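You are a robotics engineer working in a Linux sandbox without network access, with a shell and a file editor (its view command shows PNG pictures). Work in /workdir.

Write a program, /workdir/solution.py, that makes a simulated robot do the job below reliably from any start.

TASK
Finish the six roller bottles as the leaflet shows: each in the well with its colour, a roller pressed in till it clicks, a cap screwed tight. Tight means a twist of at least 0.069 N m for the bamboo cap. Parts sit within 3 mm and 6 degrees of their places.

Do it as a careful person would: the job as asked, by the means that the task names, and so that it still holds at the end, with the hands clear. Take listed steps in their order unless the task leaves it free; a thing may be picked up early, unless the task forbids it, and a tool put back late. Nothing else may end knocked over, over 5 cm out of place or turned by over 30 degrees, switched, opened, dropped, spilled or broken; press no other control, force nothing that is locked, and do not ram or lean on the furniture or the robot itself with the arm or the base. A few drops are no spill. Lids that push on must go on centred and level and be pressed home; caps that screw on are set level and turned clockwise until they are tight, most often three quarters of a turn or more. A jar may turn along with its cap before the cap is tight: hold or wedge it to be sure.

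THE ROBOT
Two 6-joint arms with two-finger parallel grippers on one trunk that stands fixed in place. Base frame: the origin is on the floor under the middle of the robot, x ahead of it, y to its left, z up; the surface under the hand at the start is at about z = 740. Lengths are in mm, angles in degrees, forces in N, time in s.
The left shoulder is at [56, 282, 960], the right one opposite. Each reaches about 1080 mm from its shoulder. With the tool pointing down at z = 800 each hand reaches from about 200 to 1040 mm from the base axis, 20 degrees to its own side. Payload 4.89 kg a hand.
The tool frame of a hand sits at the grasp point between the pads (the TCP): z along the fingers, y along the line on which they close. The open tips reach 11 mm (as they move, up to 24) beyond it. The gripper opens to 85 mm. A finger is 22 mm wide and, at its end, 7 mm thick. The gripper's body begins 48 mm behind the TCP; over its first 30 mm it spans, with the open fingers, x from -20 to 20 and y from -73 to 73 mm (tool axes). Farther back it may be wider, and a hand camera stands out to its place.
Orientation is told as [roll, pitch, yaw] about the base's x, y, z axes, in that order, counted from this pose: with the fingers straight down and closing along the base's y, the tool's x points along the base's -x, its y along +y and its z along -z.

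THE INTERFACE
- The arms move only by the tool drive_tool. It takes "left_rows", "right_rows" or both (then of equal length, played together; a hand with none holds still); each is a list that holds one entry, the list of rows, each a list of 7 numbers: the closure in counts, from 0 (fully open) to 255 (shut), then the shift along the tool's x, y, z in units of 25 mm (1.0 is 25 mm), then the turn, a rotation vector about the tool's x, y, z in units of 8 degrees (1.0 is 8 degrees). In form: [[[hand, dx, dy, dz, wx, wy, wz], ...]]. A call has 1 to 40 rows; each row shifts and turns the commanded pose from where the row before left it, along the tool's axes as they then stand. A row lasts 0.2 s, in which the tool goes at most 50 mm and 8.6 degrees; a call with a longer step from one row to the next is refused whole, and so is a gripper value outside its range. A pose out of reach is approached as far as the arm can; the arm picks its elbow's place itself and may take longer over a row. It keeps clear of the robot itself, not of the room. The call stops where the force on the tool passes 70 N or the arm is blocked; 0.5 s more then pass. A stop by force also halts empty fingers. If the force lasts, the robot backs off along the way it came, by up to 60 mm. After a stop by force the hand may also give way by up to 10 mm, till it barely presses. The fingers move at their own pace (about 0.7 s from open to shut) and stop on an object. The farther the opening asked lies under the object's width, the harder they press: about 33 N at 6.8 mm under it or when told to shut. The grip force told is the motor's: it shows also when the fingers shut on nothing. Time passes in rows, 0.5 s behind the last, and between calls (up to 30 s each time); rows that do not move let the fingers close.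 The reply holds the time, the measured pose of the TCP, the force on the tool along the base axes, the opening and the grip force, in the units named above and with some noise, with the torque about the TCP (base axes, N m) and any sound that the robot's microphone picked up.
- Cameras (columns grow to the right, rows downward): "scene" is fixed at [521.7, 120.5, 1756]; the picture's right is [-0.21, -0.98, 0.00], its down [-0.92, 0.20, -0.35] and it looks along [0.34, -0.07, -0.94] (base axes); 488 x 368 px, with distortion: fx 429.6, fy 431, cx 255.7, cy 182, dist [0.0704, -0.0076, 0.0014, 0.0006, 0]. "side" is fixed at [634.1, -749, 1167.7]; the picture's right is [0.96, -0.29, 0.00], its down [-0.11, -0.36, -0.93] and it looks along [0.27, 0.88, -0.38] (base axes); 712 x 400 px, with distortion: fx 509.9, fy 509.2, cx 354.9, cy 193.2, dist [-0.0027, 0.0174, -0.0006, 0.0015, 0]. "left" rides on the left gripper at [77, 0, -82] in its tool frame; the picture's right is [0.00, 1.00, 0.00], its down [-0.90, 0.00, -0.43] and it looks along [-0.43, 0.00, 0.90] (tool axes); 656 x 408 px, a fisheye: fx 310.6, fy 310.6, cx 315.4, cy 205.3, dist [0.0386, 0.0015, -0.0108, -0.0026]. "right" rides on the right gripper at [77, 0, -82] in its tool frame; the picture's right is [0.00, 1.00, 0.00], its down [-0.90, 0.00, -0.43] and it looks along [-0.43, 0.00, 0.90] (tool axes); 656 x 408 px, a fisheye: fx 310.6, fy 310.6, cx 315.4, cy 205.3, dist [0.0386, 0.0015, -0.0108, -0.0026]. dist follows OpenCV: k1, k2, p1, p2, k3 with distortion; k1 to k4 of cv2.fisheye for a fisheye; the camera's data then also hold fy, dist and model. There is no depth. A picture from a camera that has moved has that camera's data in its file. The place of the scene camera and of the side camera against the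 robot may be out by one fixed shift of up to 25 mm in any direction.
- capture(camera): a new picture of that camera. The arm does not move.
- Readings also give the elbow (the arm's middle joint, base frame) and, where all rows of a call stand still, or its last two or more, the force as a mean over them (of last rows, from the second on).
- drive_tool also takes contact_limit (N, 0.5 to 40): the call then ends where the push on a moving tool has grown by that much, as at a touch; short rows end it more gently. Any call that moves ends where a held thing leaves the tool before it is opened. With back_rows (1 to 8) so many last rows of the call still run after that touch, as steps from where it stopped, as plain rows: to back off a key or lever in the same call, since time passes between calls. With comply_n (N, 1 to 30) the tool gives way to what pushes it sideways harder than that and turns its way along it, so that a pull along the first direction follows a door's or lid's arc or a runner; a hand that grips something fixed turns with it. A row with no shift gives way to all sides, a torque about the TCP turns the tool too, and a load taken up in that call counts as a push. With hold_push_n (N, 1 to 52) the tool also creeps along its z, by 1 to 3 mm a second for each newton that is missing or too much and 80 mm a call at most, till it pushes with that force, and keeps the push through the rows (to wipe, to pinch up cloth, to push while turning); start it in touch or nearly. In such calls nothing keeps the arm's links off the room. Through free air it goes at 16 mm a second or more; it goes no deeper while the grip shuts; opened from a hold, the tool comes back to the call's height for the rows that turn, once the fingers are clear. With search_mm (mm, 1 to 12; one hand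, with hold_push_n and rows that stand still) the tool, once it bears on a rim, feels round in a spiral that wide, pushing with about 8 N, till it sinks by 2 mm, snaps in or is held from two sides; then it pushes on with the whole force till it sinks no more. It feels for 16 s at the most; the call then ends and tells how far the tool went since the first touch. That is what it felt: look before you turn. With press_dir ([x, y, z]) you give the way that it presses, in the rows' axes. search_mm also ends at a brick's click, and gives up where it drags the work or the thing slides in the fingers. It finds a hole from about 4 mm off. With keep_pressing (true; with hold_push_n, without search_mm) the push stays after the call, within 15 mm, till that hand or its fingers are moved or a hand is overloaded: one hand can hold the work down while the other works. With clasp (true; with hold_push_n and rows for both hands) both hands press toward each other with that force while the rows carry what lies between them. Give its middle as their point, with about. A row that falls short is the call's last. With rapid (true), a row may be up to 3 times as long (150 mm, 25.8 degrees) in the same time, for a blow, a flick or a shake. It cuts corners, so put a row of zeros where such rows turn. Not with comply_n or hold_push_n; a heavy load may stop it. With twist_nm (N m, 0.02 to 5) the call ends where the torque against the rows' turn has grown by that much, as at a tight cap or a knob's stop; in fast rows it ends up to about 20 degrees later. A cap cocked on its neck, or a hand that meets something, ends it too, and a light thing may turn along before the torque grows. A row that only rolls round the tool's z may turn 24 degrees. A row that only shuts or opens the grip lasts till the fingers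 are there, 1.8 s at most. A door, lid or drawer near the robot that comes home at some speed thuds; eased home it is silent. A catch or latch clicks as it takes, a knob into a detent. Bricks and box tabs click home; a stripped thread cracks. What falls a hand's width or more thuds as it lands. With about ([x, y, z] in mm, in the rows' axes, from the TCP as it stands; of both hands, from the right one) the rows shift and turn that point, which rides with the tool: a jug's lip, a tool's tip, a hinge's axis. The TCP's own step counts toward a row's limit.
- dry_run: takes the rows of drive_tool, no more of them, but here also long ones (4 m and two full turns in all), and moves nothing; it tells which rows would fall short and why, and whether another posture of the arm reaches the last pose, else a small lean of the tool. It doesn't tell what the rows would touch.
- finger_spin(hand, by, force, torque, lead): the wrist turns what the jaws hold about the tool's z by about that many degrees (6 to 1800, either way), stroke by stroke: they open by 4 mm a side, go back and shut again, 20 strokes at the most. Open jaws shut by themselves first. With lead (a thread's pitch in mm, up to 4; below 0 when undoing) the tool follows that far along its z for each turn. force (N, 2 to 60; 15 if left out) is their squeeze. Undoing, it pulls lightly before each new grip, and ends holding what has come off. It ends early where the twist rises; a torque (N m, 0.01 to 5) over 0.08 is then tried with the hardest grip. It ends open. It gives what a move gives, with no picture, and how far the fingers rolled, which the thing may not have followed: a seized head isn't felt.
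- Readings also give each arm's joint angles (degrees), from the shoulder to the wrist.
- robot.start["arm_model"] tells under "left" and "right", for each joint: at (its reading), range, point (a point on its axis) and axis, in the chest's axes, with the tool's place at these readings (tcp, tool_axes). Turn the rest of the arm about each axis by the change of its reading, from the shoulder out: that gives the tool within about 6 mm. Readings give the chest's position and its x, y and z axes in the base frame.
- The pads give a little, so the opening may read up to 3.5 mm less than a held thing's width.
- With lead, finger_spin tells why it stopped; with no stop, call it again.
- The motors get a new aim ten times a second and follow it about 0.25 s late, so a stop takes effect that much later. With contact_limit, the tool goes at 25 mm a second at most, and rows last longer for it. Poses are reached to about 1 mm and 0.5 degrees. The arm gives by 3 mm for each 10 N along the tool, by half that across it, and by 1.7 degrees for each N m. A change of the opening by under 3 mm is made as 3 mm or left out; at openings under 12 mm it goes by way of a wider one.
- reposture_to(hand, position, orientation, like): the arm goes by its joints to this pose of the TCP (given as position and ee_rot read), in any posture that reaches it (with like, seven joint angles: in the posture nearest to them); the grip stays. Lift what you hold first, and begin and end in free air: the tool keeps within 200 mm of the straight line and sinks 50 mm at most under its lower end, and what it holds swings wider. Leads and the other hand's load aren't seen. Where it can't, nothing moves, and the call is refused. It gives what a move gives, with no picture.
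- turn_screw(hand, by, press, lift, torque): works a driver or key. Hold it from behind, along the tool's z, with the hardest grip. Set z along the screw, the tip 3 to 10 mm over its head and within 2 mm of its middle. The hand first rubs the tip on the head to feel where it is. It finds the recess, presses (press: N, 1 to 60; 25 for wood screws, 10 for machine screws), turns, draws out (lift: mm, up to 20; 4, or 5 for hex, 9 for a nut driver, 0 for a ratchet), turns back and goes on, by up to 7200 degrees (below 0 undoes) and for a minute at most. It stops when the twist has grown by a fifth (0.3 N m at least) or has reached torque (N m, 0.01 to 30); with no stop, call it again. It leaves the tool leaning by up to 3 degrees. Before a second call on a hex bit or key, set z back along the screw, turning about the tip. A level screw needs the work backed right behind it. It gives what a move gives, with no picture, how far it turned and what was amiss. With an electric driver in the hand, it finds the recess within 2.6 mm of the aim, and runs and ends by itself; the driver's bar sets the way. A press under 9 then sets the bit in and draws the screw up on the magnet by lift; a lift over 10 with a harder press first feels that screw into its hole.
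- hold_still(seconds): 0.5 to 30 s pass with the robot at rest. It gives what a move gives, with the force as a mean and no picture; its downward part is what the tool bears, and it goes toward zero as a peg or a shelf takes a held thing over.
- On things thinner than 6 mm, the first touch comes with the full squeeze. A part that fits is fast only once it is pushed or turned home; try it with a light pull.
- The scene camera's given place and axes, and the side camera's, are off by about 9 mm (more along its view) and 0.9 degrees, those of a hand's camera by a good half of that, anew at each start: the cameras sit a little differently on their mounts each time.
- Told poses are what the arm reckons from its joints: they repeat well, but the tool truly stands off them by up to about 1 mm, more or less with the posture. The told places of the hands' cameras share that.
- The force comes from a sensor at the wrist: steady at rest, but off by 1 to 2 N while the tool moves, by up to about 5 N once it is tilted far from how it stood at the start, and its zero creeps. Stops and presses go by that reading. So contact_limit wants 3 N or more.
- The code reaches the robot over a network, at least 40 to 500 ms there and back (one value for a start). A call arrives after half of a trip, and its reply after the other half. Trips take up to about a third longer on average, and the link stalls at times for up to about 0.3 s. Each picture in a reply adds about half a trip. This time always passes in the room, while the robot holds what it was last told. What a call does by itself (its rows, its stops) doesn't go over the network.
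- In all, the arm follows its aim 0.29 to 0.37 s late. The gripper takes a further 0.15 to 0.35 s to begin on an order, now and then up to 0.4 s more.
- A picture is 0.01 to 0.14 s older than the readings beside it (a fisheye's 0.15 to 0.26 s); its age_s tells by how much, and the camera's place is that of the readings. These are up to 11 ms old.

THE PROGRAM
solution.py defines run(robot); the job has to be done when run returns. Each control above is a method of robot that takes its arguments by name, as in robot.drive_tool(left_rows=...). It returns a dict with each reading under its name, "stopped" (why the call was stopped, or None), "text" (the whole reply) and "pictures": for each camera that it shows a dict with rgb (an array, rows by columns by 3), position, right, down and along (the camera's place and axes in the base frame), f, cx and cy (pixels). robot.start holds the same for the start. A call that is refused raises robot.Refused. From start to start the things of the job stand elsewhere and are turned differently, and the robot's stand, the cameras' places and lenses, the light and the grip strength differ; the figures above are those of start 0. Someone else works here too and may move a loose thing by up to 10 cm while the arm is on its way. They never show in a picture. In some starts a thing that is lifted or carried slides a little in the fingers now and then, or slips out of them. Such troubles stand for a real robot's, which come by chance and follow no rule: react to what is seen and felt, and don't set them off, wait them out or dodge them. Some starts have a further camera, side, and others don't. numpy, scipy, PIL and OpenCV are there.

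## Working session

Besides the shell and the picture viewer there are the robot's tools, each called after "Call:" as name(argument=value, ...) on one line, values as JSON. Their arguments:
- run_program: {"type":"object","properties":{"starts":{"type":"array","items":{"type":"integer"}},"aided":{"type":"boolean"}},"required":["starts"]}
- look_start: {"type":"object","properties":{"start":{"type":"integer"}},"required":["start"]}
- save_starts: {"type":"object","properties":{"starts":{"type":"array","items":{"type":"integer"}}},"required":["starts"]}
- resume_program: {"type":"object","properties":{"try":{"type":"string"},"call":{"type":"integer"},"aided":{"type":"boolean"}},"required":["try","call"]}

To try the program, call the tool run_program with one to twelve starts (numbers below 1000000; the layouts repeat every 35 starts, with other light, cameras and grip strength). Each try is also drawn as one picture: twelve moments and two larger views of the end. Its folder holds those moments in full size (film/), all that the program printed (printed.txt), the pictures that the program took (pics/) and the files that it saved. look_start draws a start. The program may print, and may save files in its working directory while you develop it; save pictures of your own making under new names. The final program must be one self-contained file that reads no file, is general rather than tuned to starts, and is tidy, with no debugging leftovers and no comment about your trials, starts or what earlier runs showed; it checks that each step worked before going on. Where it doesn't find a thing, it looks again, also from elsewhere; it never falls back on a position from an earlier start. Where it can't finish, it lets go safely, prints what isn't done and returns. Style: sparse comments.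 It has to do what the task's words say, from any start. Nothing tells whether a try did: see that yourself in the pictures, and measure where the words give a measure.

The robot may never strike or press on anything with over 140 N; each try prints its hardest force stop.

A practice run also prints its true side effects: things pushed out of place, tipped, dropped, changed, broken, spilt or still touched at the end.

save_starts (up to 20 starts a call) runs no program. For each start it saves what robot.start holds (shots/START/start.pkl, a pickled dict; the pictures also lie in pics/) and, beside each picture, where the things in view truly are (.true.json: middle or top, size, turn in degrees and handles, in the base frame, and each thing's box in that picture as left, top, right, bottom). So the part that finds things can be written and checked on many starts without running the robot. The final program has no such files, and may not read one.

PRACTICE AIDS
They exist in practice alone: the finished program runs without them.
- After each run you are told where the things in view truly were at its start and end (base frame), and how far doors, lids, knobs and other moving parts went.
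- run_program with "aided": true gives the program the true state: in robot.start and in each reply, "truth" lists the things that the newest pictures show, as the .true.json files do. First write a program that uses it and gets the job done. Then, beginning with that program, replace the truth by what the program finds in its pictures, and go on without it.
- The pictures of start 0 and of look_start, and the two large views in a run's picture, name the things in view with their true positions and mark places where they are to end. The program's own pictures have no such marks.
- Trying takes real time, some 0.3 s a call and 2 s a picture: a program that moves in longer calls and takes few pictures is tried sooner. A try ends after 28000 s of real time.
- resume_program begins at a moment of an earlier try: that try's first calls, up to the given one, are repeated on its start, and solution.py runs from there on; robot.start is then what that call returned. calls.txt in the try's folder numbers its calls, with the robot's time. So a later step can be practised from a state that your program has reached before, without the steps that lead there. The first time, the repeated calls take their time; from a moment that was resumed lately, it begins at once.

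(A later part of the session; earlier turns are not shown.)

```bash
cd /workdir && cat src/a_core.py src/b_arm.py src/c_view.py
```

```text
"""Finishes six roller bottles: bottles into their wells, rollers pressed in, caps screwed tight.

Lengths are in mm, angles in degrees and forces in N, in the base frame unless said otherwise.
"""
from collections import namedtuple
from contextlib import contextmanager, suppress
from dataclasses import dataclass
from functools import cache, lru_cache
from itertools import product

import cv2
import numpy as np
from scipy import ndimage
from scipy.optimize import least_squares, linear_sum_assignment
from scipy.spatial.transform import Rotation

TABLE = 740.0
UP = np.array([0.0, 0.0, 1.0])
TOOL_DOWN = np.diag([-1.0, 1.0, -1.0])
CAMERA_AT = np.array([77.0, 0.0, -82.0])
CAMERA_AXES = np.array([[0, 1, 0], [-0.9026, 0, -0.4305], [-0.4305, 0, 0.9026]]).T
OPEN = 85.5
RNG = np.random.default_rng(0)


class Setback(Exception):
    """A step did not work and has to be planned anew."""


# ---------------------------------------------------------------- geometry

def norm(v):
    return np.linalg.norm(v, axis=-1)


def unit(v):
    return v / (norm(v)[..., None] + 1e-12)


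def dot(a, b):
    return np.sum(a * b, axis=-1)


def heading(deg):
    a = np.radians(deg)
    return np.stack([np.cos(a), np.sin(a), 0 * a], -1)


def azimuth(v):
    return np.degrees(np.arctan2(v[..., 1], v[..., 0]))


def wrap(deg):
    return (deg + 180) % 360 - 180


def angle(a, b):
    return np.degrees(np.arccos(np.clip(dot(unit(a), unit(b)), -1, 1)))


def turn(rotvec):
    return Rotation.from_rotvec(np.array(rotvec, float), degrees=True).as_matrix()


def turn_between(R0, R1):
    return Rotation.from_matrix(np.swapaxes(R0, -1, -2) @ R1).as_rotvec(degrees=True)


def align(a, b):
    return turn(unit(np.cross(a, b)) * angle(a, b)[..., None])


def tool_axes(roll, pitch, yaw):
    angles = np.stack(np.broadcast_arrays(roll, pitch, yaw), -1)
    return Rotation.from_euler("xyz", angles, degrees=True).as_matrix() @ TOOL_DOWN


def at_height(p, z):
    return np.array([p[0], p[1], z], float)


def grid(*axes):
    return np.stack(np.meshgrid(*axes, indexing="ij"), -1).reshape(-1, len(axes)).astype(float)


def tip(width):
    """How far the finger tips reach beyond the TCP at this opening."""
    return np.sqrt(57.5 ** 2 - (width / 2 - 5.5) ** 2) - 33


class Frame:
    """A place and a turn about the vertical."""

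    def __init__(self, origin, yaw):
        self.origin, self.yaw = np.array(origin, float), float(yaw)
        self.axes = turn(UP * yaw)

    def world(self, local):
        return self.origin + np.asarray(local, float) @ self.axes.T

    def local(self, world):
        return (world - self.origin) @ self.axes


class Linkage:
    """Closed-form kinematics of one arm in its elbow-up posture."""

    UPPER, FORE, OFFSET, WRIST, TOOL = 425.0, 392.0, 134.0, 100.0, 242.0
    FOLDED = 300.0
    CROSSING = 280.0  # farther over the middle, the wrist would meet the other hand at rest

    def __init__(self, side):
        self.side = side
        self.base = np.array([60.0, 420.0 * side, 960.0])
        self.wall = np.inf

    def solve(self, p, R):
        """The arm's room to spare, the wrist's pitch, sway and roll, and the places of its joints."""
        z = R[..., 2]
        centre = p - self.TOOL * z - self.base
        lean = np.arcsin(np.clip(self.OFFSET / norm(centre[..., :2]), 0, 1))
        out = heading(azimuth(centre) + self.side * np.degrees(lean))
        across = np.cross(UP, out)
        link = unit(np.cross(z, across))
        wrist = centre - self.WRIST * link
        angles = np.degrees(np.stack([
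            np.arctan2(link[..., 2], dot(link, out)),
            np.arcsin(np.clip(dot(z, across), -1, 1)),
            np.arctan2(dot(R[..., 1], link), -dot(R[..., 0], link))], -1))
        joints = self.base + np.stack([centre, wrist, wrist + across * self.side * self.OFFSET], -2)
        stretch, outward = np.hypot(dot(wrist, out), wrist[..., 2]), self.side * joints[..., 1]
        spare = np.min([self.UPPER + self.FORE - stretch, self.wall - outward.max(-1), self.CROSSING + outward.min(-1)], 0)
        return spare, angles, joints

    def reaches(self, p, R, margin=4.0):
        spare, angles, joints = self.solve(p, R)
        unfolded = norm(joints[..., 2, :] - self.base) > self.FOLDED
        return (spare > margin) & unfolded & np.all(np.abs(angles) < [72, 60, 167], -1)

    def axes(self, p, angles):
        """The tool's axes at p for a given pitch, sway and roll of the wrist."""
        pitch, sway, roll = np.radians(angles)
        rel = p - self.base
        aside = self.TOOL * np.sin(sway) - self.side * self.OFFSET
        out = heading(azimuth(rel) - np.degrees(np.arcsin(np.clip(aside / norm(rel[:2]), -1, 1))))
        link = out * np.cos(pitch) + UP * np.sin(pitch)
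        z = (out * np.sin(pitch) - UP * np.cos(pitch)) * np.cos(sway) + np.cross(UP, out) * np.sin(sway)
        x = -link * np.cos(roll) - np.cross(z, link) * np.sin(roll)
        return np.stack([x, np.cross(z, x), z], -1)


# ---------------------------------------------------------------- arms

class Arm:
    """One arm with its gripper and camera."""

    def __init__(self, robot, name, readings):
        self.robot, self.name, self.readings = robot, name, readings
        self.side = 1 if name == "left" else -1
        self.links = Linkage(self.side)
        self.mount = np.zeros(6)
        self.rest = np.array([480.0, 450 * self.side, 1050]), TOOL_DOWN
        self.opening = OPEN
        self.aim = self.pose()
        self.held = self.load = self.last_seen = self.lost = None
        self.sounds = ""

    def read(self, what):
        return self.readings[f"{self.name}_{what}"]

    def pose(self):
        return np.array(self.read("position"), float), tool_axes(*self.read("ee_rot"))

    def width(self):
        return self.read("grip_width")

    def row(self, shift=(0, 0, 0), spin=(0, 0, 0)):
        closure = round(float(np.clip(255 * (1 - self.opening / OPEN), 0, 255)))
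        return [closure] + [float(v) / 25 for v in shift] + [float(v) / 8 for v in spin]

    def drive(self, rows, **options):
        for first in range(0, len(rows), 40):
            try:
                reply = self.robot.drive_tool(**{f"{self.name}_rows": [rows[first:first + 40]]}, **options)
            except self.robot.Refused as refusal:
                raise Setback(f"a move was refused: {refusal}")
            self.readings.update(reply)
            self.sounds += str(reply.get("heard") or "")
            self.aim = self.pose()
            if reply["stopped"]:
                break
        return reply

    def path(self, start, stops, step=50.0, swing=18.0):
        """Poses along straight lines through the stops, the wrist kept within its range."""
        poses = [start]
        for p1, R1 in stops:
            p0, R0 = poses[-1]
            a0, a1 = self.links.solve(p0, R0)[1], self.links.solve(p1, R1)[1]
            spin = turn_between(R0, R1)
            direct = norm(spin) < 15 and abs(a1[2] - a0[2]) < 120
            sweep = norm(spin) if direct else max(norm(spin), norm(a1 - a0))
            count = int(max(1, np.ceil(np.hypot(norm(p1 - p0) / step, sweep / swing))))
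            for t in np.arange(1, count + 1) / count:
                p = p0 + t * (p1 - p0)
                poses.append((p, R0 @ turn(t * spin) if direct else self.links.axes(p, a0 + t * (a1 - a0))))
        return poses

    def follow(self, stops, step=50.0, swing=18.0, settle=2, **options):
        poses = self.path(self.aim, stops, step, swing)
        steps = [(R0.T @ (p1 - p0), turn_between(R0, R1)) for (p0, R0), (p1, R1) in zip(poses, poses[1:])]
        if any(norm(shift) > 49 or norm(spin) > 8.5 for shift, spin in steps):
            options["rapid"] = True
        reply = self.drive([self.row(*s) for s in steps] + [self.row()] * settle, **options)
        (p, R), (want_p, want_R) = self.pose(), poses[-1]
        off = turn_between(want_R, R)
        if not reply["stopped"] and norm(p - want_p) < 1.5 and norm(off) < 1:
            self.aim = want_p + 0.4 * (p - want_p), want_R @ turn(0.4 * off)
        return reply

    def go(self, *stops, **options):
        """Moves through free air and checks that the last stop is reached."""
        p, R = stops[-1]
        for _ in range(2):
            reply = self.follow(stops, **options)
            if reply["stopped"]:
                self.check_grip()
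                raise Setback(f"the {self.name} arm was stopped: {reply['stopped']}")
            if norm(self.pose()[0] - p) < 2 and norm(turn_between(self.pose()[1], R)) < 1.5:
                return
            if norm(self.read("force")) > 15:
                raise Setback(f"the {self.name} arm met something")
            stops = stops[-1:]
        raise Setback(f"the {self.name} arm fell short")

    def lower(self, p):
        """Moves slowly to p until a touch holds the tool twice; tells how much of the way is left."""
        way, R, left = unit(p - self.aim[0]), self.aim[1], np.inf
        for _ in range(5):
            reply = self.follow([(p, R)], step=2.5, settle=0, contact_limit=4)
            before, left = left, float((p - self.pose()[0]) @ way)
            if not reply["stopped"] or left < 0.7 or before - left < 0.7:
                break
        return left

    def push(self, force, **options):
        down = [float(v) for v in -self.aim[1][2]]
        self.drive([self.row()] * 8, hold_push_n=force, press_dir=down, **options)
        self.unload()

    def unload(self):
        """Takes back the give of the arm under a downward push."""
        self.drive([self.row(self.aim[1][2] * 0.4 * max(self.read("force")[2] - 3, 0))])

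    def twist(self, degrees):
        """Turns the hand clockwise and tells the torque that has built up against it."""
        before = self.read("wrist_torque")[2]
        self.drive([self.row(spin=degrees / 9 * UP)] * 9)
        return self.read("wrist_torque")[2] - before

    def release(self):
        self.held = None
        self.grip(min(self.width() + 10, OPEN))

    def check_grip(self):
        if self.held is not None:
            kind = self.held.kind
            if not -3.5 < self.width() - 2 * (kind.half if abs(self.held.axis[1]) > 0.7 else kind.radius) < 1.5:
                self.lost = self.last_seen
                self.held = None
                raise Setback(f"the {kind.name} is not in the fingers")

    def points(self):
        """The hand with its load, in the tool frame."""
        loaded = self.held is not None or self.load is not None
        points = hand_points(round(self.width() if loaded else self.opening))[0]
        return np.concatenate([points, self.load if self.held is None else self.held.skin(7, 8)]) if loaded else points

    def grip(self, opening):
        self.opening, aim = opening, self.aim
        self.drive([self.row()])
        if norm(self.aim[0] - aim[0]) < 1.5:
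            self.aim = aim
        return self.width()

    def picture(self):
        return View(self.robot.capture(camera=self.name)["pictures"][self.name], self)




# ---------------------------------------------------------------- pictures

def finger_sections(width):
    """Cross-sections of a finger from its tip back: z, inner y, outer y and half its x."""
    end, inner = tip(width), width / 2
    return np.array([(end, inner, inner + 7.5, 11), (end - 5, inner, inner + 7.5, 11),
                     (end - 6, inner, inner + 13, 11), (end - 30, inner, inner + 15, 11),
                     (end - 38, inner, inner + 25, 18), (end - 46, inner + 4, inner + 30, 18),
                     (-70, 8, 63 + width / 8.5, 20)])


def corners(section):
    z, inner, outer, half = section
    return grid([-half, half], [inner, outer], [z])


class View:
    """A picture of a hand camera, split into brightness and colour."""

    def __init__(self, picture, arm):
        self.arm, self.tool, self.width = arm, arm.pose(), arm.width()
        self.focal = np.array([picture["f"], picture["fy"]], np.float32)
        self.middle = np.array([picture["cx"], picture["cy"]], np.float32)
        self.lens = [float(k) for k in picture["dist"]][::-1] + [1.0]
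        self.rgb = cv2.GaussianBlur(picture["rgb"].astype(np.float32), (0, 0), 0.7)
        self.place()
        self.light = np.log(self.rgb.max(-1) + 10)
        balanced = self.rgb / self.white()
        red, green, blue = np.moveaxis(balanced / (balanced.mean(-1, keepdims=True) + 12), -1, 0)
        self.tint = np.dstack([red - (green + blue) / 2, 0.866 * (green - blue)])

    def aim(self):
        (p, R), mount = self.tool, self.arm.mount
        self.eye, self.axes = p + R @ (CAMERA_AT + mount[:3]), R @ CAMERA_AXES @ turn(mount[3:])

    def place(self):
        """Sets the camera's pose and marks the pixels that the fingers leave clear."""
        self.aim()
        p, R = self.tool
        rows, columns = np.indices(self.rgb.shape[:2])
        clear = (np.hypot(columns - self.middle[0], rows - self.middle[1]) < 1.06 * self.focal[0]).astype(np.uint8)
        sections = finger_sections(self.width)
        for side, pair in product((1, -1), zip(sections, sections[1:])):
            outline = self.project(p + np.vstack([corners(s) for s in pair]) * [1, side, 1] @ R.T)
            cv2.fillConvexPoly(clear, cv2.convexHull(outline.round().astype(np.int32)), 0)
        self.clear = cv2.erode(clear, np.ones((7, 7), np.uint8), borderValue=0).astype(np.float32)

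    def white(self):
        """The colour that the bare table has in this picture."""
        pixels = self.rgb[::4, ::4][self.clear[::4, ::4] > 0] + 1
        pixels = pixels[pixels.max(-1) <= max(250, np.percentile(pixels.max(-1), 30))]
        pixels = pixels[pixels.min(-1) >= np.percentile(pixels.min(-1), 70)]
        return np.median(pixels / pixels.mean(-1, keepdims=True), 0)

    def project(self, points):
        seen = (np.asarray(points) - self.eye).astype(np.float32) @ self.axes.astype(np.float32)
        aside = np.hypot(seen[..., 0], seen[..., 1]) + 1e-6
        theta = np.minimum(np.arctan2(aside, seen[..., 2]), 1.35)
        return seen[..., :2] * (theta * np.polyval(self.lens, theta ** 2) / aside)[..., None] * self.focal + self.middle

    def sees(self, points):
        return sample(self.clear, self.project(points))


def sample(image, pixels):
    flat = np.asarray(pixels, np.float32).reshape(-1, 2)
    padded = np.concatenate([flat, np.zeros((1024 - len(flat) % 1024, 2), np.float32)]).reshape(-1, 1024, 2)
    values = cv2.remap(image, padded, None, cv2.INTER_LINEAR, borderMode=cv2.BORDER_REPLICATE)
    return values.reshape(-1, *image.shape[2:])[:len(flat)].reshape(np.shape(pixels)[:-1] + image.shape[2:])


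def blur(image, sigma):
    return cv2.GaussianBlur(image, (0, 0), sigma)


def climb(score, starts, spread, rounds=14, tries=40):
    """Improves each start by a narrowing random search; gives the ends and their scores, best first."""
    best = np.array(starts, float).reshape(-1, len(spread))
    rows = np.arange(len(best))
    for scale in np.geomspace(1, 0.04, rounds):
        trials = best[:, None] + RNG.normal(size=(len(best), tries, len(spread))) * spread * scale
        trials[:, 0] = best
        scores = score(trials.reshape(-1, len(spread))).reshape(len(best), tries)
        best, value = trials[rows, scores.argmax(1)], scores.max(1)
    order = np.argsort(-value)
    return best[order], value[order]


def placed(poses, points):
    """Where points, given with their true heights, lie for each pose (x, y, yaw)."""
    along = heading(poses[:, 2])[:, None]
    flat = points[:, :1] * along + points[:, 1:2] * np.cross(UP, along)
    return flat + (poses[:, :3] * [1, 1, 0])[:, None] + points * UP
```

```bash
cd /workdir && cat src/d_block.py src/e_fixed.py src/f_parts.py
```

```text
# ---------------------------------------------------------------- the block

BLOCK_HALF = (124, 29)
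BLOCK_TOP, WELL_BOTTOM = TABLE + 24, TABLE + 6
WELLS = grid(np.arange(-100, 101, 40), [8], [BLOCK_TOP])
DOTS = WELLS - [0, 24, 0]


def block_score(views, poses, order):
    """How much the dots stand out bright and coloured, and the wells dark, against the wood between them."""
    marks = np.concatenate([DOTS, WELLS])
    points = placed(poses, np.concatenate([marks, marks - [18, 0, 0], marks + [18, 0, 0]]))
    total = 0
    for view in views:
        pixels = view.project(points)
        seen = sample(np.dstack([blur(view.light, 2), view.clear]), pixels).reshape(-1, 3, 12, 2)
        step = (seen[:, :1, :, 0] - seen[:, 1:, :, 0]) * np.repeat([1, -1], 6)
        wood = seen[:, 1:, :, 0] - np.median(seen[:, 1:, :, 0], axis=(1, 2), keepdims=True)
        fits = np.tanh(step.min(1) / 0.4) / (1 + (np.abs(wood).max(1) / 0.4) ** 2)
        for well, kind in enumerate(order):
            fits[:, well] *= 0.5 + 1.5 * sample(blur(kind.likeness(view), 2), pixels[:, well])
        total = total + (fits * seen[..., 1].min(1)).mean(1)
    return total / len(views)


def find_block(views, order=(), around=(790, 50), reach=330):
    poses = grid(*[np.arange(c - reach, c + reach, 8) for c in around[:2]], np.arange(0, 360, 5))
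    scores = np.concatenate([block_score(views, some, order) for some in np.array_split(poses, reach // 12)])
    poses, scores = climb(lambda q: block_score(views, q, order), poses[np.argsort(-scores)[:40]], [5, 5, 3])
    if scores[0] < 0.25:
        raise Setback("the block was not found")
    return Frame(at_height(poses[0], 0), poses[0, 2])


def round_mark(view, centre, radius, span):
    """The middle of the level circle whose edge shows near a place, or None."""
    spokes = heading(np.arange(0, 360, 9.0))
    for span in (span, 2.5, 1.5):
        radii = np.arange(radius - span, radius + span, 0.1)
        profile = sample(view.rgb, view.project(centre + spokes[:, None] * radii[:, None]))
        slope = norm(ndimage.gaussian_filter1d(profile, 4, axis=1, order=1))
        edge = spokes[:, :2] * radii[slope.argmax(1), None]
        fit = least_squares(lambda q: norm(edge - q[:2]) - q[2], [0, 0, radius], loss="cauchy", f_scale=0.3)
        centre = centre + fit.x * [1, 1, 0]
    whole = view.sees(centre + spokes * radius).min() > 0.5
    return centre if whole and np.mean(np.abs(fit.fun) < 0.5) > 0.75 and abs(fit.x[2] - radius) < 0.8 else None


def sight_marks(view, block):
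    marks = [(mark, 8) for mark in DOTS] + [(mark, 10.5) for mark in WELLS]
    seen = [(mark, round_mark(view, block.world(mark), radius, 5)) for mark, radius in marks]
    return [(mark, centre) for mark, centre in seen if centre is not None]


def track_block(view, block, order):
    """The block's exact pose, or None if it does not show about where it was."""
    seen = np.array(sight_marks(view, block))
    if len(seen) < 3 or np.ptp(seen[:, 0, 0]) < 70:
        return None
    fit = least_squares(lambda q: (placed(q[None], seen[:, 0])[0] - seen[:, 1]).ravel(),
                        [*block.origin[:2], block.yaw], loss="cauchy", f_scale=0.4)
    block = Frame(at_height(fit.x, 0), fit.x[2])
    colours = sum(sample(kind.likeness(view), pixel) > 0.25 for kind, pixel in zip(order, view.project(block.world(DOTS))))
    return block if colours >= 2 and np.sum(norm(fit.fun.reshape(-1, 3)) < 1) >= 3 else None


def calibrate(arm, views, block):
    """Fits the block's pose and the camera's seat on the hand to the dots and wells in several views."""
    sightings = []
    for view in views:
        with suppress(Setback):
            frame = find_block([view], (), block.origin, 40)
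            if norm(frame.world(DOTS) - block.world(DOTS)).max() < 36:
                sightings += [(view, mark, view.project(centre)) for mark, centre in sight_marks(view, frame)]

    def misses(q):
        arm.mount = q[3:]
        for view in views:
            view.aim()
        frame = Frame(at_height(q, 0), q[2])
        off = [view.project(frame.world(mark)) - pixel for view, mark, pixel in sightings]
        return np.concatenate(off + [q[3:] * [0.05, 0.05, 0.05, 1, 1, 1]])

    fit = least_squares(misses, [*block.origin[:2], block.yaw, *arm.mount], loss="soft_l1", f_scale=0.5,
                        jac=lambda q: np.array([misses(q + d) - misses(q - d) for d in 0.05 * np.eye(9)]).T / 0.1)
    fitting = [view for (view, _, _), miss in zip(sightings, norm(fit.fun.reshape(-1, 2))) if miss < 1.5]
    if min(map(fitting.count, views)) < 3 or norm(fit.x[3:6]) > 20 or norm(fit.x[6:]) > 2.5:
        arm.mount = np.zeros(6)
        raise Setback("the block's marks were not seen well")
    arm.mount = fit.x[3:]
    for view in views:
        view.place()
    return Frame(at_height(fit.x, 0), fit.x[2])


# ---------------------------------------------------------------- trays and leaflet

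PLATE = TABLE + 8


def polygon_edge(vertices, z, count=5):
    """Points along a counter-clockwise polygon, each with the direction that leads out of it."""
    first = np.array([at_height(v, z) for v in vertices])
    sides = np.roll(first, -1, 0) - first
    return np.array([(a + t * side, unit(np.cross(side, UP)))
                     for a, side in zip(first, sides) for t in np.linspace(0.1, 0.9, count)])


def rectangle_edge(x, y, z, half_x, half_y):
    return polygon_edge(np.array([(1, 1), (-1, 1), (-1, -1), (1, -1)]) * [half_x, half_y] + [x, y], z)


def hole_edges(centres, radius):
    return np.array([(c + radius * out, out) for c in centres for out in heading(np.arange(0, 360, 60.0))])


def edge_score(views, poses, edges, inset):
    """How clearly the edges run from dark to light, for each pose."""
    points = placed(poses, np.concatenate([edges[:, 0] + sign * inset * edges[:, 1] for sign in (-1, 1)]))
    total, seen = 0, 0.3 * len(edges)
    for view in views:
        layers = np.dstack([blur(view.light, inset / 3), view.clear])
        inner, outer = np.split(sample(layers, view.project(points)), 2, axis=1)
        clear = inner[..., 1] * outer[..., 1]
        total = total + dot(np.tanh((outer[..., 0] - inner[..., 0]) / 0.3), clear)
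        seen = seen + clear.sum(1)
    return total / seen


def slab(x, y, z, half_x, half_y, step=0.6):
    return grid(*[c + np.linspace(-half, half, round(2 * half / step) + 1) for c, half in ((x, half_x), (y, half_y))], [z])


class Fixture:
    """A tray or the leaflet: the edges by which it is known and the surface to keep clear of."""

    def __init__(self, name, edges, surface, ys):
        self.name, self.edges, self.surface, self.ys = name, edges, surface, ys

    def find(self, views, near=None):
        if near:
            poses = [[*near.origin[:2], near.yaw]] * 8
        else:
            poses = grid(np.arange(650, 1130, 8), np.arange(*self.ys, 8), np.arange(-32, 33, 4))
            scores = np.concatenate([edge_score(views, some, self.edges, 6) for some in np.array_split(poses, 20)])
            poses = poses[np.argsort(-scores)[:25]]
        poses, _ = climb(lambda q: edge_score(views, q, self.edges, 5), poses, [5, 5, 2], 8)
        poses, scores = climb(lambda q: edge_score(views, q, self.edges, 2), poses[:4], [2, 2, 1])
        if scores[0] < 0.15:
            raise Setback(f"the {self.name} was not found")
        return Frame(at_height(poses[0], 0), poses[0, 2])


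def tray(name, ys, bar_xs, bar_top, bar_half, hole, peg_xs=()):
    plate, bars = (0, 0, PLATE, 127.5, 120.5), [(x, 0, bar_top, *bar_half) for x in bar_xs]
    edges = [rectangle_edge(*plate), hole_edges(grid(bar_xs, [-65, 0, 65], [bar_top]), hole)]
    edges += [rectangle_edge(*bar) * [[1], [-1]] for bar in bars]
    square = slab(0, 0, 0, 7, 7)
    pegs = [peg + square[norm(square) < 6.5] for peg in grid(peg_xs, [-65, 0, 65], [PLATE + 6])]
    return Fixture(name, np.concatenate(edges), np.concatenate([slab(*box) for box in [plate] + bars] + pegs), ys)


def leaflet():
    prints = np.concatenate([rectangle_edge(51, -134, 0, 14, 61),
                             polygon_edge([(60, 56), (38, 60), (24, -56), (47, -60)], 0),
                             polygon_edge([(48, 183), (28, 186), (17, 84), (37, 82)], 0)])
    lean = turn([0, -60, 0]).T
    return Fixture("leaflet", prints @ lean + [UP * TABLE, UP * 0], slab(165, 0, 1, 165, 211) @ lean + UP * TABLE, (-200, 420))


LEFT_TRAY = tray("left tray", (180, 620), (-45, 45), PLATE + 12, (18, 82), 10.5)
RIGHT_TRAY = tray("right tray", (-420, 40), (-95, -40), PLATE + 9, (12, 77), 5, peg_xs=(30, 90))
LEAFLET = leaflet()


# ---------------------------------------------------------------- loose parts

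@cache
def skin_of(profile, rings=129, spokes=120):
    stations = np.linspace(profile[0][0], profile[-1][0], rings)[:, None, None]
    return (np.interp(stations, *zip(*profile)) * heading(np.arange(spokes) * 360 / spokes) + stations * UP).reshape(-1, 3)


@cache
def outline_table(profile):
    """For every 4 degrees between axis and line of sight: points of the outline and their normals."""
    skin, table = skin_of(profile), []
    for theta in range(0, 181, 4):
        axes = turn([0, theta, 0])
        seen = skin @ axes
        flat = 200 + 5 * seen[:, :2] / (1 - seen[:, 2:] / 170)
        image = np.zeros((400, 400), np.uint8)
        image[tuple(flat.round().astype(int).T[::-1])] = 1
        image = cv2.dilate(image, cv2.getStructuringElement(cv2.MORPH_ELLIPSE, (7, 7)))
        edge = max(cv2.findContours(image, cv2.RETR_EXTERNAL, cv2.CHAIN_APPROX_NONE)[0], key=len)[:, 0]
        picks = np.linspace(0, len(edge), 36, endpoint=False).astype(int)
        along = unit(edge[(picks + 5) % len(edge)] - edge[picks - 5].astype(float))
        table.append([skin[norm(flat - edge[picks, None]).argmin(1)], along[:, ::-1] * [-1, 1] @ axes[:, :2].T])
    return np.array(table, np.float32)


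@dataclass(eq=False)
class Kind:
    """A kind of part. Stations run along its axis, from its centre toward its top."""

    name: str
    profile: tuple  # station and radius, from foot to top
    grip: tuple  # the stations between which the pads can hold it
    bare: tuple  # the station that the pads must leave bare for mounting, and how far to the sides
    entry: tuple  # how far over its final height it meets its seat, and may be let go
    hue: float = None
    strength: float = None
    hollow: int = 0  # 1 if the top is open, -1 if the foot is
    taper: float = 0.0

    def __post_init__(self):
        self.half, self.radius = -self.profile[0][0], max(radius for _, radius in self.profile)

    @lru_cache(8)
    def likeness(self, view):
        if self.hue is None:
            return 4 * np.log(view.rgb.min(-1) + 10)
        along, across = np.moveaxis(view.tint @ turn(UP * self.hue)[:2, :2].astype(np.float32) / self.strength, -1, 0)
        spread = 0.25 if 0 < self.hue < 60 else 0.5
        like = np.clip(1.5 * along - 0.4, 0, 1) * np.exp(-(across / spread / np.maximum(along, 0.6)) ** 2)
        if self is CAP:  # in glare, bamboo fades to pale yellow
            yellow = np.minimum(view.rgb[..., 1] - view.rgb[..., 2], 290 * view.tint[..., 1])
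            like = np.maximum(like, (view.rgb[..., 0] > 251) * np.clip(yellow / 15 - 0.8, 0, 1))
        return like

    @lru_cache(8)
    def slopes(self, view, sigma):
        """The slopes of likeness and of brightness, scaled so that each clear edge peaks near 1."""
        like, layers = self.likeness(view), []
        if self.hue is not None:
            like = cv2.dilate(like, np.ones((3, 3)))  # colour fades a pixel inside the outline
        for image, faint in ((like, 0.12), (view.light, 0.06)):
            down, right = np.gradient(blur(image, sigma) * (1 + sigma))
            peak = cv2.dilate(np.hypot(down, right), np.ones((2 * round(1.5 + sigma) + 1,) * 2)) + faint
            layers += [right / peak, down / peak]
        return np.dstack(layers).astype(np.float32)

    def drop(self, axis):
        """How far the lowest point lies under the centre."""
        rise = axis[..., 2:]
        stations, radii = np.array(self.profile + ((self.half, 0),)).T
        return np.max(radii * np.sqrt(1.000001 - rise ** 2) - stations * rise, -1)

    def at_rest(self, poses, levels, leaning=False):
        """The nearest poses in which the part stands, lies or leans on one of the levels."""
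        axis = unit(poses[:, 3:])
        if not leaning:
            lying = unit(unit(axis * [1, 1, 0]) - UP * self.taper)
            axis = np.where(np.abs(axis[:, 2:]) > 0.75, UP * np.sign(axis), lying)
        gaps = (poses[:, 2] - self.drop(axis))[:, None] - levels
        return np.hstack([poses[:, :3] - UP * np.take_along_axis(gaps, np.abs(gaps).argmin(1)[:, None], 1), axis])

    def outline(self, view, poses):
        axis, toward = unit(poses[:, 3:]), unit(view.eye - poses[:, :3])
        side = unit(np.cross(axis, toward))
        basis = np.stack([np.cross(side, axis), side, axis], 1).astype(np.float32)
        facing = dot(axis, toward)
        row = np.rint(np.degrees(np.arccos(facing)) / 4).astype(int)
        return outline_table(self.profile)[row] @ basis[:, None], basis, facing

    def score(self, views, poses, sigma=0.6):
        """How well each pose (centre and axis) matches the outlines in the views."""
        centre, axis = poses[:, None, :3], unit(poses[:, 3:])
        total = 0
        for view in views:
            outline, basis, facing = self.outline(view, poses)
            pixels = view.project(centre + outline[:, 0])
            inward = unit(view.project(centre + outline[:, 0] - outline[:, 1]) - pixels)
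            slopes, clear = sample(self.slopes(view, sigma), pixels), sample(view.clear, pixels)
            match = 0.75 * dot(slopes[..., :2], inward).clip(0) ** 2 + 0.25 * dot(slopes[..., 2:], inward) ** 2
            match = np.mean(match * clear + 0.1 * (1 - clear), 1)
            if self.hollow:
                across = self.profile[0 if self.hollow < 0 else -1][1] * np.array([-0.85, 0.85, -0.45, 0, 0.45])
                face = grid([0], across, [self.half]) * np.sign(facing)[:, None, None]
                light = sample(view.light, view.project(centre + face @ basis))
                dark = np.tanh((light[:, :2].mean(1) - light[:, 2:].min(1) - 0.2) / 0.2)
                shown = np.interp(facing * self.hollow, [-0.5, -0.28, 0.28, 0.5], [-1, 0, 0, 1])
                match = match * (1 + 0.2 * dark * shown)
            total = total + match
        return total / len(views) * (1 - 3 * self.taper * axis[:, 2] ** 2)


BOTTLES = [Kind(f"{colour} bottle", ((-32, 10), (22, 10), (22.1, 7.2), (32, 7.2)),
                grip=(-32, 22), bare=(-8, 45), entry=(18, 0), hue=hue, strength=strength, hollow=1)
           for colour, hue, strength in (("purple", -96, 0.48), ("blue", -140, 0.76), ("green", 126, 0.6),
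                                         ("yellow", 49, 0.85), ("orange", 23, 0.96), ("pink", -24, 0.38))]
ROLLER = Kind("roller", ((-11, 4.3), (-10.3, 4.9), (-3.9, 4.9), (-3.8, 7.25), (7.6, 6.45), (8.6, 5.3)),
              grip=(-3.8, 7.6), bare=(-5.3, 3), entry=(7.5, 1.5), taper=0.07)
CAP = Kind("cap", ((-15, 10.5), (14, 10.5), (15, 9.7)),
           grip=(-15, 14), bare=(-11, 4), entry=(24, 14), hue=40, strength=0.4, hollow=-1)
LEVELS = (TABLE, PLATE, PLATE + 9, PLATE + 12, BLOCK_TOP)
SEAT_HEIGHTS = {ROLLER: TABLE + 74, CAP: TABLE + 75}


class Part:
    def __init__(self, kind, centre, axis, score=1.0, lead=1.0):
        self.kind, self.centre, self.axis = kind, np.array(centre, float), unit(np.array(axis, float))
        self.score, self.lead = score, lead

    def covers(self, point, margin):
        along = (point - self.centre) @ self.axis
        aside = norm(point - self.centre - along * self.axis)
        return abs(along) < self.kind.half + margin and aside < self.kind.radius + margin

    def skin(self, *fineness):
        return self.centre + skin_of(self.kind.profile, *fineness) @ align(UP, self.axis + 1e-6).T

    def fill(self, view):
        """The share of the part that shows its colour; of a roller, that stands out white."""
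        skin, like = self.skin(12, 8) - self.centre, self.kind.likeness(view)
        core = view.project(self.centre + 0.7 * skin)
        if self.kind is not ROLLER:
            unlabelled = np.abs(skin @ self.axis + 2) > 13 * (self.kind in BOTTLES)
            return np.mean(sample(like, core[unlabelled]) > 0.25)
        points, normals = self.kind.outline(view, self.pose())[0][0]
        around = sample(like, view.project(self.centre + points + 2 * normals))
        return np.mean(around < np.median(sample(like, core)) - 0.15) * np.mean(norm(sample(view.tint, core)) < 0.16)

    def pose(self):
        return np.hstack([self.centre, self.axis])[None]

    def match(self, views, sigma=0.6):
        return self.kind.score(views, self.pose(), sigma)[0]


def fit_part(kind, views, spot, height_at):
    """The best pose of a part that rests near a spot; its lead is that over the reversed pose."""
    def search(axes, reach, leaning):
        levels = np.append(np.intersect1d(height_at(spot + slab(0, 0, 0, reach, reach, 3)), LEVELS), spot[2])
        if kind in BOTTLES and BLOCK_TOP in levels:
            levels = np.append(levels, WELL_BOTTOM)

        def score(poses, sigma=0.6):
            return kind.score(views, kind.at_rest(poses, levels, leaning), sigma)

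        slides = RNG.uniform(-1, 1, (50, len(axes), 1)) * (kind.half - 6) * axes + RNG.normal(0, 3, (50, len(axes), 3))
        centres = (spot + slides) * [1, 1, 0] + UP * (RNG.choice(levels, (50, 1, 1)) + kind.drop(axes)[:, None])
        poses = np.concatenate([centres, np.broadcast_to(axes, centres.shape)], -1)
        scores = score(poses.reshape(-1, 6), 2).reshape(50, -1)
        poses = poses[scores.argmax(0), np.arange(len(axes))][np.argsort(-scores.max(0))[:10]]
        spread = np.repeat([1, 1 / kind.half], 3)
        poses, _ = climb(lambda q: score(q, 2), poses, 3 * spread, 6, 30)
        poses = kind.at_rest(np.concatenate([poses[:3], poses[:3] * [1, 1, 1, -1, -1, -1]]), levels, leaning)
        poses, scores = climb(score, poses, 1.4 * spread, 14, 30)
        poses = kind.at_rest(poses, levels, leaning)
        reverse = scores[poses[:, 3:] @ poses[0, 3:] < 0].max(initial=0)
        return Part(kind, poses[0, :3], poses[0, 3:], scores[0], scores[0] - reverse)

    level = heading(np.arange(0, 360, 360 / 23))
    resting = search(np.vstack([level, UP, UP, -UP, -UP]), 6, False)
    leaning = search(unit(np.vstack([level + 0.5 * UP, resting.axis])), 1.5 * kind.half, True)
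    skin = leaning.skin(16, 12)
    under = height_at(skin)
    propped = np.any((under > skin[:, 2].min() + 3) & (under > skin[:, 2] - 2.5))
    margin = (0.03 if propped else 0.08) * (1 if kind.hue else 2)
    return leaning if leaning.score > resting.score + margin and 0.13 < abs(leaning.axis[2]) < 0.97 else resting


def ring(radius):
    return np.hypot(*np.mgrid[-radius:radius + 1, -radius:radius + 1]) == radius


def likely_spots(kind, views, floor):
    """Places on a 2 mm grid of floor points where the views agree that such a part may lie."""
    total, seen = 0, 1e-3
    for view in views:
        pixels = view.project(floor + UP * kind.radius)
        like = blur(sample(kind.likeness(view), pixels), kind.radius / 4.5)
        if kind in BOTTLES:
            shoulder = blur(sample(kind.likeness(view), view.project(floor + UP * 50)), 2)
            like = like * (0.6 + 0.4 * shoulder)
        if kind is ROLLER:
            as_table = ndimage.median_filter(like + 2.4 * (floor[..., 2] > TABLE + 1), footprint=ring(13))
            peak = like - ndimage.percentile_filter(like, 75, footprint=ring(5))
            white = (like > as_table - 1) & (norm(blur(sample(view.tint, pixels), 1)) < 0.13)
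            like = np.tanh(3 * peak).clip(0) * white
        weight = cv2.erode(sample(view.clear, pixels), np.ones((7, 7))) * (300 / norm(floor - view.eye)) ** 3
        total, seen = total + weight * like, seen + weight
    heat = total / seen
    peaks = (heat == ndimage.maximum_filter(heat, 7)) & (heat > 0.3) & np.isin(floor[..., 2], LEVELS)
    return floor[peaks][np.argsort(-heat[peaks])]


def dot_colours(views, block):
    """The kind of bottle that belongs in each well."""
    tints = np.median([sample(view.tint, view.project(block.world(DOTS))) for view in views], 0)
    _, choice = linear_sum_assignment(wrap(azimuth(tints)[:, None] - [kind.hue for kind in BOTTLES]) ** 2)
    return [BOTTLES[index] for index in choice]
```

```bash
cd /workdir && cat src/g_scene.py src/h_plan.py
```

```text
# ---------------------------------------------------------------- what is known of the table

MAP_CORNER, MAP_SHAPE = np.array([330, -750]), np.array([950, 1650])
MARGINS = (1, 3, 8, 20)


def cells(points):
    index = np.clip(np.rint(points[..., :2] - MAP_CORNER).astype(int), 0, MAP_SHAPE - 1)
    return index[..., 0], index[..., 1]


def pile(heights, points):
    np.maximum.at(heights, cells(points), points[:, 2].astype(np.float32))


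class Scene:
    """The heights of the fixed things, the block with what is seated in it, and the loose parts."""

    def __init__(self):
        self.ground = np.full(MAP_SHAPE, TABLE, np.float32)
        self.fixtures, self.block, self.parts = {}, None, []
        self.seated = [[] for _ in WELLS]

    def set_fixtures(self, frames):
        self.fixtures.update(frames)
        left, right = self.fixtures[LEFT_TRAY].origin, self.fixtures[RIGHT_TRAY].origin
        (front, first), (back, _), (_, last) = cells(right - [390, 280, 0]), cells(right + 340), cells(left + 340)
        # Far from the trays the table is not searched and counts as taken.
        self.ground[:] = TABLE + 110
        self.ground[:back - 290] = TABLE + 35
        self.ground[:back, first:last] = TABLE
        self.ground[:front] = TABLE - 1
        for fixture, frame in self.fixtures.items():
            pile(self.ground, frame.world(fixture.surface))

    def seat(self, well, kind):
        return Part(kind, at_height(self.block.world(WELLS[well]), SEAT_HEIGHTS.get(kind, TABLE + 38)), UP)

    def loose(self, kind):
        return [part for part in self.parts if part.kind is kind]

    def forget(self, part):
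        self.parts = [other for other in self.parts if other is not part]

    def lacks(self, kind):
        return sum(kind in kinds for kinds in self.seated) < (1 if kind in BOTTLES else len(WELLS))

    def add_seated(self, well, kind):
        self.seated[well].append(kind)
        self.parts = [part for part in self.parts if self.lacks(part.kind)]

    def mounted(self, without=()):
        return [self.seat(well, kind) for well, kinds in enumerate(self.seated) for kind in kinds if well not in without]

    def floor(self, with_block=True):
        heights = self.ground.copy()
        if self.block and with_block:
            pile(heights, self.block.world(slab(0, 0, BLOCK_TOP, *BLOCK_HALF)))
        return heights

    def relief(self, *without):
        """The heights of all but the named parts, wells or block, widened by each of the margins."""
        heights = self.floor(self.block not in without)
        for part in self.parts + self.mounted(without):
            if part not in without:
                pile(heights, part.skin())
        layers = [heights]
        for step in np.diff((0,) + MARGINS):
            shape = cv2.MORPH_ELLIPSE if step < 8 else cv2.MORPH_RECT
            layers.append(cv2.dilate(layers[-1], cv2.getStructuringElement(shape, (2 * int(step) + 1,) * 2)))
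        return cv2.merge(layers[1:])

    def refresh(self, views, centre, reach, expected=None):
        """Brings the list of loose parts around a place up to date with the views."""
        heights, hiding = self.floor(), self.floor()
        for part in self.mounted():
            pile(hiding, part.centre + slab(0, 0, part.kind.half + 4, 15, 15))

        def showing(point):
            around = point + grid([-12, 12], [-12, 12], [0])
            good = [v for v in views if v.sees(around).min() > 0.5 and in_sight(hiding, point, v.eye)]
            return sorted(good, key=lambda v: norm((v.eye - point) * [2, 2, 1]))[:3]

        def real(part):
            seen = showing(part.centre)
            return (bool(seen) and part.match(seen, 2) > (0.2 if part.kind is CAP else 0.13)
                    and max(map(part.fill, seen[:2])) > (0.55 if part.kind in BOTTLES else 0.7))

        def gone(part):
            return np.all(np.abs(part.centre - centre)[:2] < reach) and showing(part.centre) and not real(part)

        self.parts = [part for part in self.parts if not gone(part)]
        xs, ys = (np.arange(c - r, c + r, 2.0) for c, r in zip(centre, np.broadcast_to(reach, 2) + 20))
        floor = grid(xs, ys, [0]).reshape(len(xs), len(ys), 3)
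        floor[..., 2] = ndimage.grey_opening(heights[cells(floor)], 8)
        for kind in filter(self.lacks, [*BOTTLES, CAP, ROLLER]):
            spots = list(likely_spots(kind, views, floor)[:3 if kind in BOTTLES else 16])
            for spot in spots + [floor[len(xs) // 2, len(ys) // 2]] * (kind is expected):
                middle, known = spot + UP * kind.radius, self.parts + self.mounted()
                if not showing(middle) or any(other.covers(middle, 2) for other in known):
                    continue
                part = fit_part(kind, showing(middle), spot, lambda points: heights[cells(points)])
                if real(part) and not any(other.covers(part.centre, 3) for other in known):
                    self.parts.append(part)
            if kind in BOTTLES:
                for double in sorted(self.loose(kind), key=lambda part: -part.score)[1:]:
                    self.parts.remove(double)


def in_sight(heights, point, eyes):
    line = point + np.linspace(0.08, 1, 24)[:, None] * (eyes[..., None, :] - point)
    return np.all(line[..., 2] > heights[cells(line)], -1)


# ---------------------------------------------------------------- planning

WRIST_UNDERSIDE = slab(0, 0, -55, 52, 52, 17)


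def box_points(xs, ys, zs):
    return grid(*[np.linspace(low, high, int((high - low) / 13) + 2) for low, high in (xs, ys, zs)])


@cache
def hand_points(width):
    """Points on the hand in its tool frame, and how each moves as the fingers part."""
    sections = finger_sections(width)[::-1]
    finger = []
    for z in np.append(sections[:, 0], np.arange(-62, sections[-3, 0] - 3, 9)):
        inner, outer, half = (np.interp(z, sections[:, 0], column) for column in sections.T[1:])
        finger.append(grid(np.linspace(-half, half, 5), np.linspace(inner, outer, int((outer - inner) / 14) + 2), [z]))
    fingers = np.concatenate(finger + [points * [1, -1, 1] for points in finger])
    body = np.concatenate([box_points((-20, 20), (-20, 20), (-43, -42)), box_points((-22, 22), (-72, 72), (-98, -86)),
                           box_points((36, 103), (-20, 20), (-120, -81)), box_points((-60, -30), (-20, 20), (-124, -81))]
                          + [42 * heading(np.arange(0, 360, 20.0)) - UP * z for z in (95, 115, 140, 170)])
    return np.concatenate([fingers, body]), np.concatenate([np.sign(fingers) * [0, 1, 0], 0 * body])


def gaps(relief, arm, p, R, points):
    """How far hand and wrist stay above each layer of the relief, for each pose."""
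    wrist = (arm.links.solve(p, R)[2][:, :, None] + WRIST_UNDERSIDE).reshape(len(p), -1, 3)
    world = np.concatenate([p[:, None] + points @ np.swapaxes(R, 1, 2), wrist], 1)
    return (world[..., 2:].astype(np.float32) - relief[cells(world)]).min(1)


def comfort(arm, p, R):
    """A merit that falls as the arm nears the end of its reach or of its wrist's range."""
    spare, angles, _ = arm.links.solve(p, R)
    reached = arm.links.reaches(p, R) & arm.links.reaches(p + 40 * UP, R)
    return np.where(reached, np.interp(spare, [4, 25], [-0.5, 0]) - norm(angles / [70, 60, 220]) ** 4 / 2, -100)


def viewpoint(relief, arm, target, direction, distance, roll=None):
    """A pose from which the hand's camera sees the target from about that direction."""
    count = 3000
    toward = unit(unit(direction) + RNG.normal(size=(count, 3)) * RNG.uniform(0, 0.8, (count, 1)) ** 2)
    bearing = unit(RNG.uniform([-0.2, -0.25, 1], [0.2, -0.08, 1], (count, 3))) @ CAMERA_AXES.T
    R = turn(toward * RNG.uniform(-180, 180, (count, 1))) @ align(bearing, -toward)
    stretch = RNG.uniform(0, 0.8, count) ** 2
    eyes = target + distance * (1 + stretch[:, None]) * toward
    p = eyes - R @ CAMERA_AT
    angles, now = arm.links.solve(p, R)[1], arm.links.solve(*arm.aim)[1]
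    cost = angle(toward, direction) / 5 + 6 * stretch + norm(angles[:, :2]) / 50
    cost += np.abs(angles[:, 2] - now[2]) / 100 if roll is None else np.abs(angles[:, 2] - roll) / 20
    cost += 100 * ~(arm.links.reaches(p, R, 12) & (R[:, 2, 2] < -0.55))
    best = np.argsort(cost)[:400]
    cost = cost[best] + 100 * (gaps(relief, arm, p[best], R[best], arm.points())[:, 3] < 25)
    cost += 5 * ~in_sight(relief[..., 0], target, eyes[best])
    if cost.min() > 100:
        raise Setback("there is no place to look from")
    return p[best[cost.argmin()]], R[best[cost.argmin()]]


def route(relief, arm, p, R):
    """Stops that lead to a pose within the arm's reach and over everything on the table."""
    start, best = arm.aim, (-np.inf, None)
    for rise, back in ((None, 0), (0, 0), (40, 0), (30, 20), (90, 0), (70, 20),
                       (50, 70), (130, 50), (70, 150), (180, 150), (180, 280)):
        stops = [(p, R)]
        if rise is not None:
            top = max(start[0][2], p[2]) + rise
            stops = [(at_height(q - back * unit(q - arm.links.base), top), Q) for q, Q in (start, (p, R))] + stops
        ps, Rs = map(np.array, zip(*arm.path(start, stops, 20, 8)))
        if arm.links.solve(ps, Rs)[0][1:].min() > 2:
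            room = gaps(relief, arm, ps, Rs, arm.points())[:, 3]
            spare = room.min() - min(18, room[0] - 1, room[-1] - 1)
            if spare >= 0:
                return stops
            best = max(best, (spare, stops), key=lambda option: option[0])
    if best[0] < -12:
        raise Setback("there is no free way")
    return best[1]


Grasp = namedtuple("Grasp", "merit arm p R opening bite direct")


def plan_grasp(relief, arm, part, by_ends, shunned=()):
    """The best way to take a part by its sides or its ends; a direct grasp can also mount it."""
    kind = part.kind
    width = 2 * (kind.half if by_ends else kind.radius)
    points, parting = hand_points(width)
    stations = np.linspace(*kind.grip, 28)[:, None]
    base, upright = azimuth(part.axis) + 90 * by_ends, abs(part.axis[2]) > 0.95

    def inside(spots):
        return np.minimum(11 - np.abs(spots[..., 0]), tip(width) - spots[..., 2])

    def lay_out(q):
        yaw, roll, pitch, station, aside, depth, gap = q.T
        skew, roll = (yaw + 90) % 180 - 90, (roll - roll.clip(-10, 10)).clip(-25, 25) * (not (by_ends or upright))
        R = turn(roll[:, None] * part.axis) @ tool_axes(0, pitch.clip(-58, 58), base + yaw - skew.clip(-10, 10))
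        axis, gap = part.axis @ R, gap.clip(1.5, 6)
        across = np.abs(axis[:, 1]).clip(0, 1)
        along = np.sqrt(1 - across ** 2)
        opening = 2 * (kind.half * across + kind.radius * along + gap)
        centre = (np.stack([aside, 0 * yaw, tip(width) - depth], 1) - station[:, None] * axis) * [1, 0, 1]
        p = part.centre - (R @ centre[..., None])[..., 0]
        room = gaps(relief, arm, p, R, points + parting * (opening - width)[:, None, None] / 2)
        lift = (1.3 - room[:, :1]).clip(0)
        p, centre, room = p + lift * UP, centre - lift * R[:, 2], room + lift
        tips = grid([-11, 11], [-0.5, 0.5], [1]) * np.stack([1 + 0 * yaw, opening, tip(opening)], 1)[:, None]
        tips = (tips - centre[:, None]) @ np.swapaxes(R, 1, 2)
        beside = np.hypot(dot(tips, unit(R[:, None, :, 1] * [1, 1, 0])), tips[..., 2].clip(0)).min(1)
        play = gap - np.maximum(np.abs(centre[:, 1]), opening / 2 - beside)

        depths = inside(centre[:, None] + stations * axis[:, None] * (not by_ends))
        bite, span = depths.max(1), (depths / 2).clip(0, 1).mean(1) * np.ptp(kind.grip)
        slant = np.degrees(np.arctan2(axis[:, 0], -axis[:, 2]))
        foot = centre[:, None] + kind.bare[0] * axis[:, None]
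        foot = foot + np.linspace(-1, 1, 21)[:, None] * kind.bare[1] * np.cross(axis, [0, 1, 0])[:, None]
        lack = np.sum(np.clip([(np.abs(slant) - 51) / 8, 10 * across - 1, 2.5 - bite, 3 - span / 2, inside(foot).max(1)], 0, None), 0)
        direct = lack == 0
        merit = (np.interp(bite, [-30, -3, -2, 1.5, 4, 9], [-30, -6, -2, 2, 3, 3.3])
                 + np.interp(span, [0, 9, 22], [0, 0.6, 1]) * (not by_ends)
                 + direct * np.interp(slant, [-51, -45, 0, 45, 51], [1.3, 1.5, 1.8, 1.8, 1.6])
                 + np.interp(play, [-10, 1.5, 3, 6], [-23, 0, 1, 1.4])
                 + np.interp(room[:, 1], [-3, 0], [0, 1.2]) + np.interp(room[:, 2], [-30, -10, 0], [0, 0.4, 0.7])
                 - np.interp(along if by_ends else across, [0, 0.25, 1], [0, 0.75, 12])
                 - np.abs(pitch) / 150 - np.abs(roll) / 15 + comfort(arm, p, R)
                 - 20 * (centre[:, 2] - kind.half * np.abs(axis[:, 2]) < -22) - 20 * (opening > OPEN)
                 - 2 * ((np.abs(slant) > 140) & (not by_ends)))
        for failed in shunned:
            merit -= 2 * (norm(turn_between(failed, R)) < 25)
        return lack, merit, p, R, opening, bite, direct

    def search(pull):
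        def score(q):
            lack, merit, *_ = lay_out(q)
            return merit - pull * lack

        count = 700
        yaws = 180 * RNG.integers(0, 2, count) + RNG.uniform(-1, 1, count) ** (1 if upright else 3) * (90 if upright else 45)
        starts = np.column_stack([yaws, 30 * RNG.uniform(-1, 1, count) ** 3,
                                  RNG.uniform([-58, kind.grip[0], -8, 2, 1], [58, kind.grip[1], 8, 12, 7], (count, 5))])
        return climb(score, starts[np.argsort(-score(starts))[:6]], [12, 8, 12, 5, 5, 4, 2.5], 14, 16)[0][0]

    options = lay_out(np.array([search(pull) for pull in (0, 0 if by_ends else 2)]))[1:]
    merit, *rest = max(zip(*options), key=lambda option: option[0])
    return Grasp(merit, arm, *rest)


def plan_release(relief, arm, held, place, rise, yaws=None):
    """The tool pose that brings a held part's centre to a place, its axis rising by so many degrees."""
    pitches = np.arange(-56, 56.1, 0.25)
    rises = 90 - angle(tool_axes(0, pitches, 0) @ held.axis, UP)
    pitch = pitches[np.argmin(np.abs(rises - rise) + 0.01 * np.abs(pitches))]
    R = tool_axes(0, pitch, np.arange(0, 360, 7.5) if yaws is None else yaws)
    p = place - R @ held.centre
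    room = gaps(relief, arm, p, R, hand_points(round(arm.width()) + 9)[0])
    merit = comfort(arm, p, R) + room.clip(-10, 2) @ [0.3, 0.2, 0.05, 0.02]
    merit += 3 * (R[:, 0] @ held.axis).clip(-1, 0.3)  # a top that points at the robot is hard to take again
    if merit.max() < -50:
        raise Setback("the place is out of reach")
    return p[merit.argmax()], R[merit.argmax()]


def free_room(relief):
    return cv2.distanceTransform((relief[..., 0] == TABLE).astype(np.uint8), cv2.DIST_L2, 3)


def spare_spot(relief, arm):
    spots = grid(np.arange(560, 720, 10), arm.side * np.arange(-100, 500, 10), [TABLE])
    merit = free_room(relief)[cells(spots)].clip(0, 100) - 0.08 * norm(spots - [610, arm.side * 270, TABLE])
    return spots[merit.argmax()]


def work_place(relief, block):
    """Free table, crosswise in front of the robot, where both hands reach every well."""
    poses = grid(np.arange(560, 670, 10), np.arange(-60, 130, 10), [90 if wrap(block.yaw) > 0 else -90])
    room = free_room(relief)[cells(placed(poses, slab(0, 0, 0, *BLOCK_HALF, 10)))].min(1)
    best = poses[np.argmax(room.clip(0, 70) - 0.1 * norm(poses[:, :2] - [620, 60]))]
    return Frame(at_height(best, 0), best[2])


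def plan_block_grasp(reliefs, arm, frames, stations):
    """The best hold across the block for taking it through the frames: merit, arm and tool poses."""
    options = grid(stations, np.arange(-50, 51, 5), [0, 180], [4, 10])
    R = tool_axes(0, options[:, 1], options[:, 2])
    tips = options[:, :1] * [1, 0, 0] + UP * (TABLE + options[:, 3:] + 11 * np.abs(R[:, 2, :1]))
    p = tips - tip(2 * BLOCK_HALF[1]) * R[..., 2]
    merits = []
    for frame, relief in zip(frames, reliefs):
        pose = frame.world(p), frame.axes @ R
        merits.append(comfort(arm, *pose) + gaps(relief, arm, *pose, hand_points(70)[0]).clip(-5, 1) @ [2, 0.3, 0.2, 0.05])
    merit = np.min(merits, 0) - np.abs(options) @ [0.01, 0.01, 0, 0.05]
    best = merit.argmax()
    return merit[best], arm, [(frame.world(p[best]), frame.axes @ R[best]) for frame in frames]


def plan_slide(relief, block, home):
    """Frames along which the block slides over free table to its home, or close to it."""
    room, outline = free_room(relief), slab(0, 0, 0, *BLOCK_HALF, 12)
    start = np.array([*block.origin[:2], block.yaw])
    goal = np.array([*home.origin[:2], block.yaw + wrap(home.yaw - block.yaw)])
    steps = np.linspace(0, 1, 13)[:, None]

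    def way(q):
        via, end = q[:, None, :3], goal + q[:, None, 3:]
        return np.concatenate([start + steps * (via - start), via + steps[1:] * (end - via)], 1)

    def merit(q):
        poses = way(q)
        free = room[cells(placed(poses.reshape(-1, 3), outline))].min(1).reshape(len(q), -1)
        length = norm(np.diff(poses, axis=1) * [1, 1, 2]).sum(1)
        return (free.min(1).clip(0, 12) + 0.5 * free.clip(0, 25).mean(1) - 0.5 * norm(q[:, 3:] * [1, 1, 2])
                - 0.01 * length - (550 - q[:, 0]).clip(0))

    vias = grid(np.arange(560, 760, 30), goal[1] + np.arange(-80, 81, 20), np.linspace(start[2], goal[2], 4))
    starts = np.hstack([vias, 0 * vias])
    best, _ = climb(merit, starts[np.argsort(-merit(starts))[:4]], [20, 20, 10, 5, 5, 2], tries=25)
    return [Frame(at_height(pose, 0), pose[2]) for pose in way(best[:1])[0]]
```

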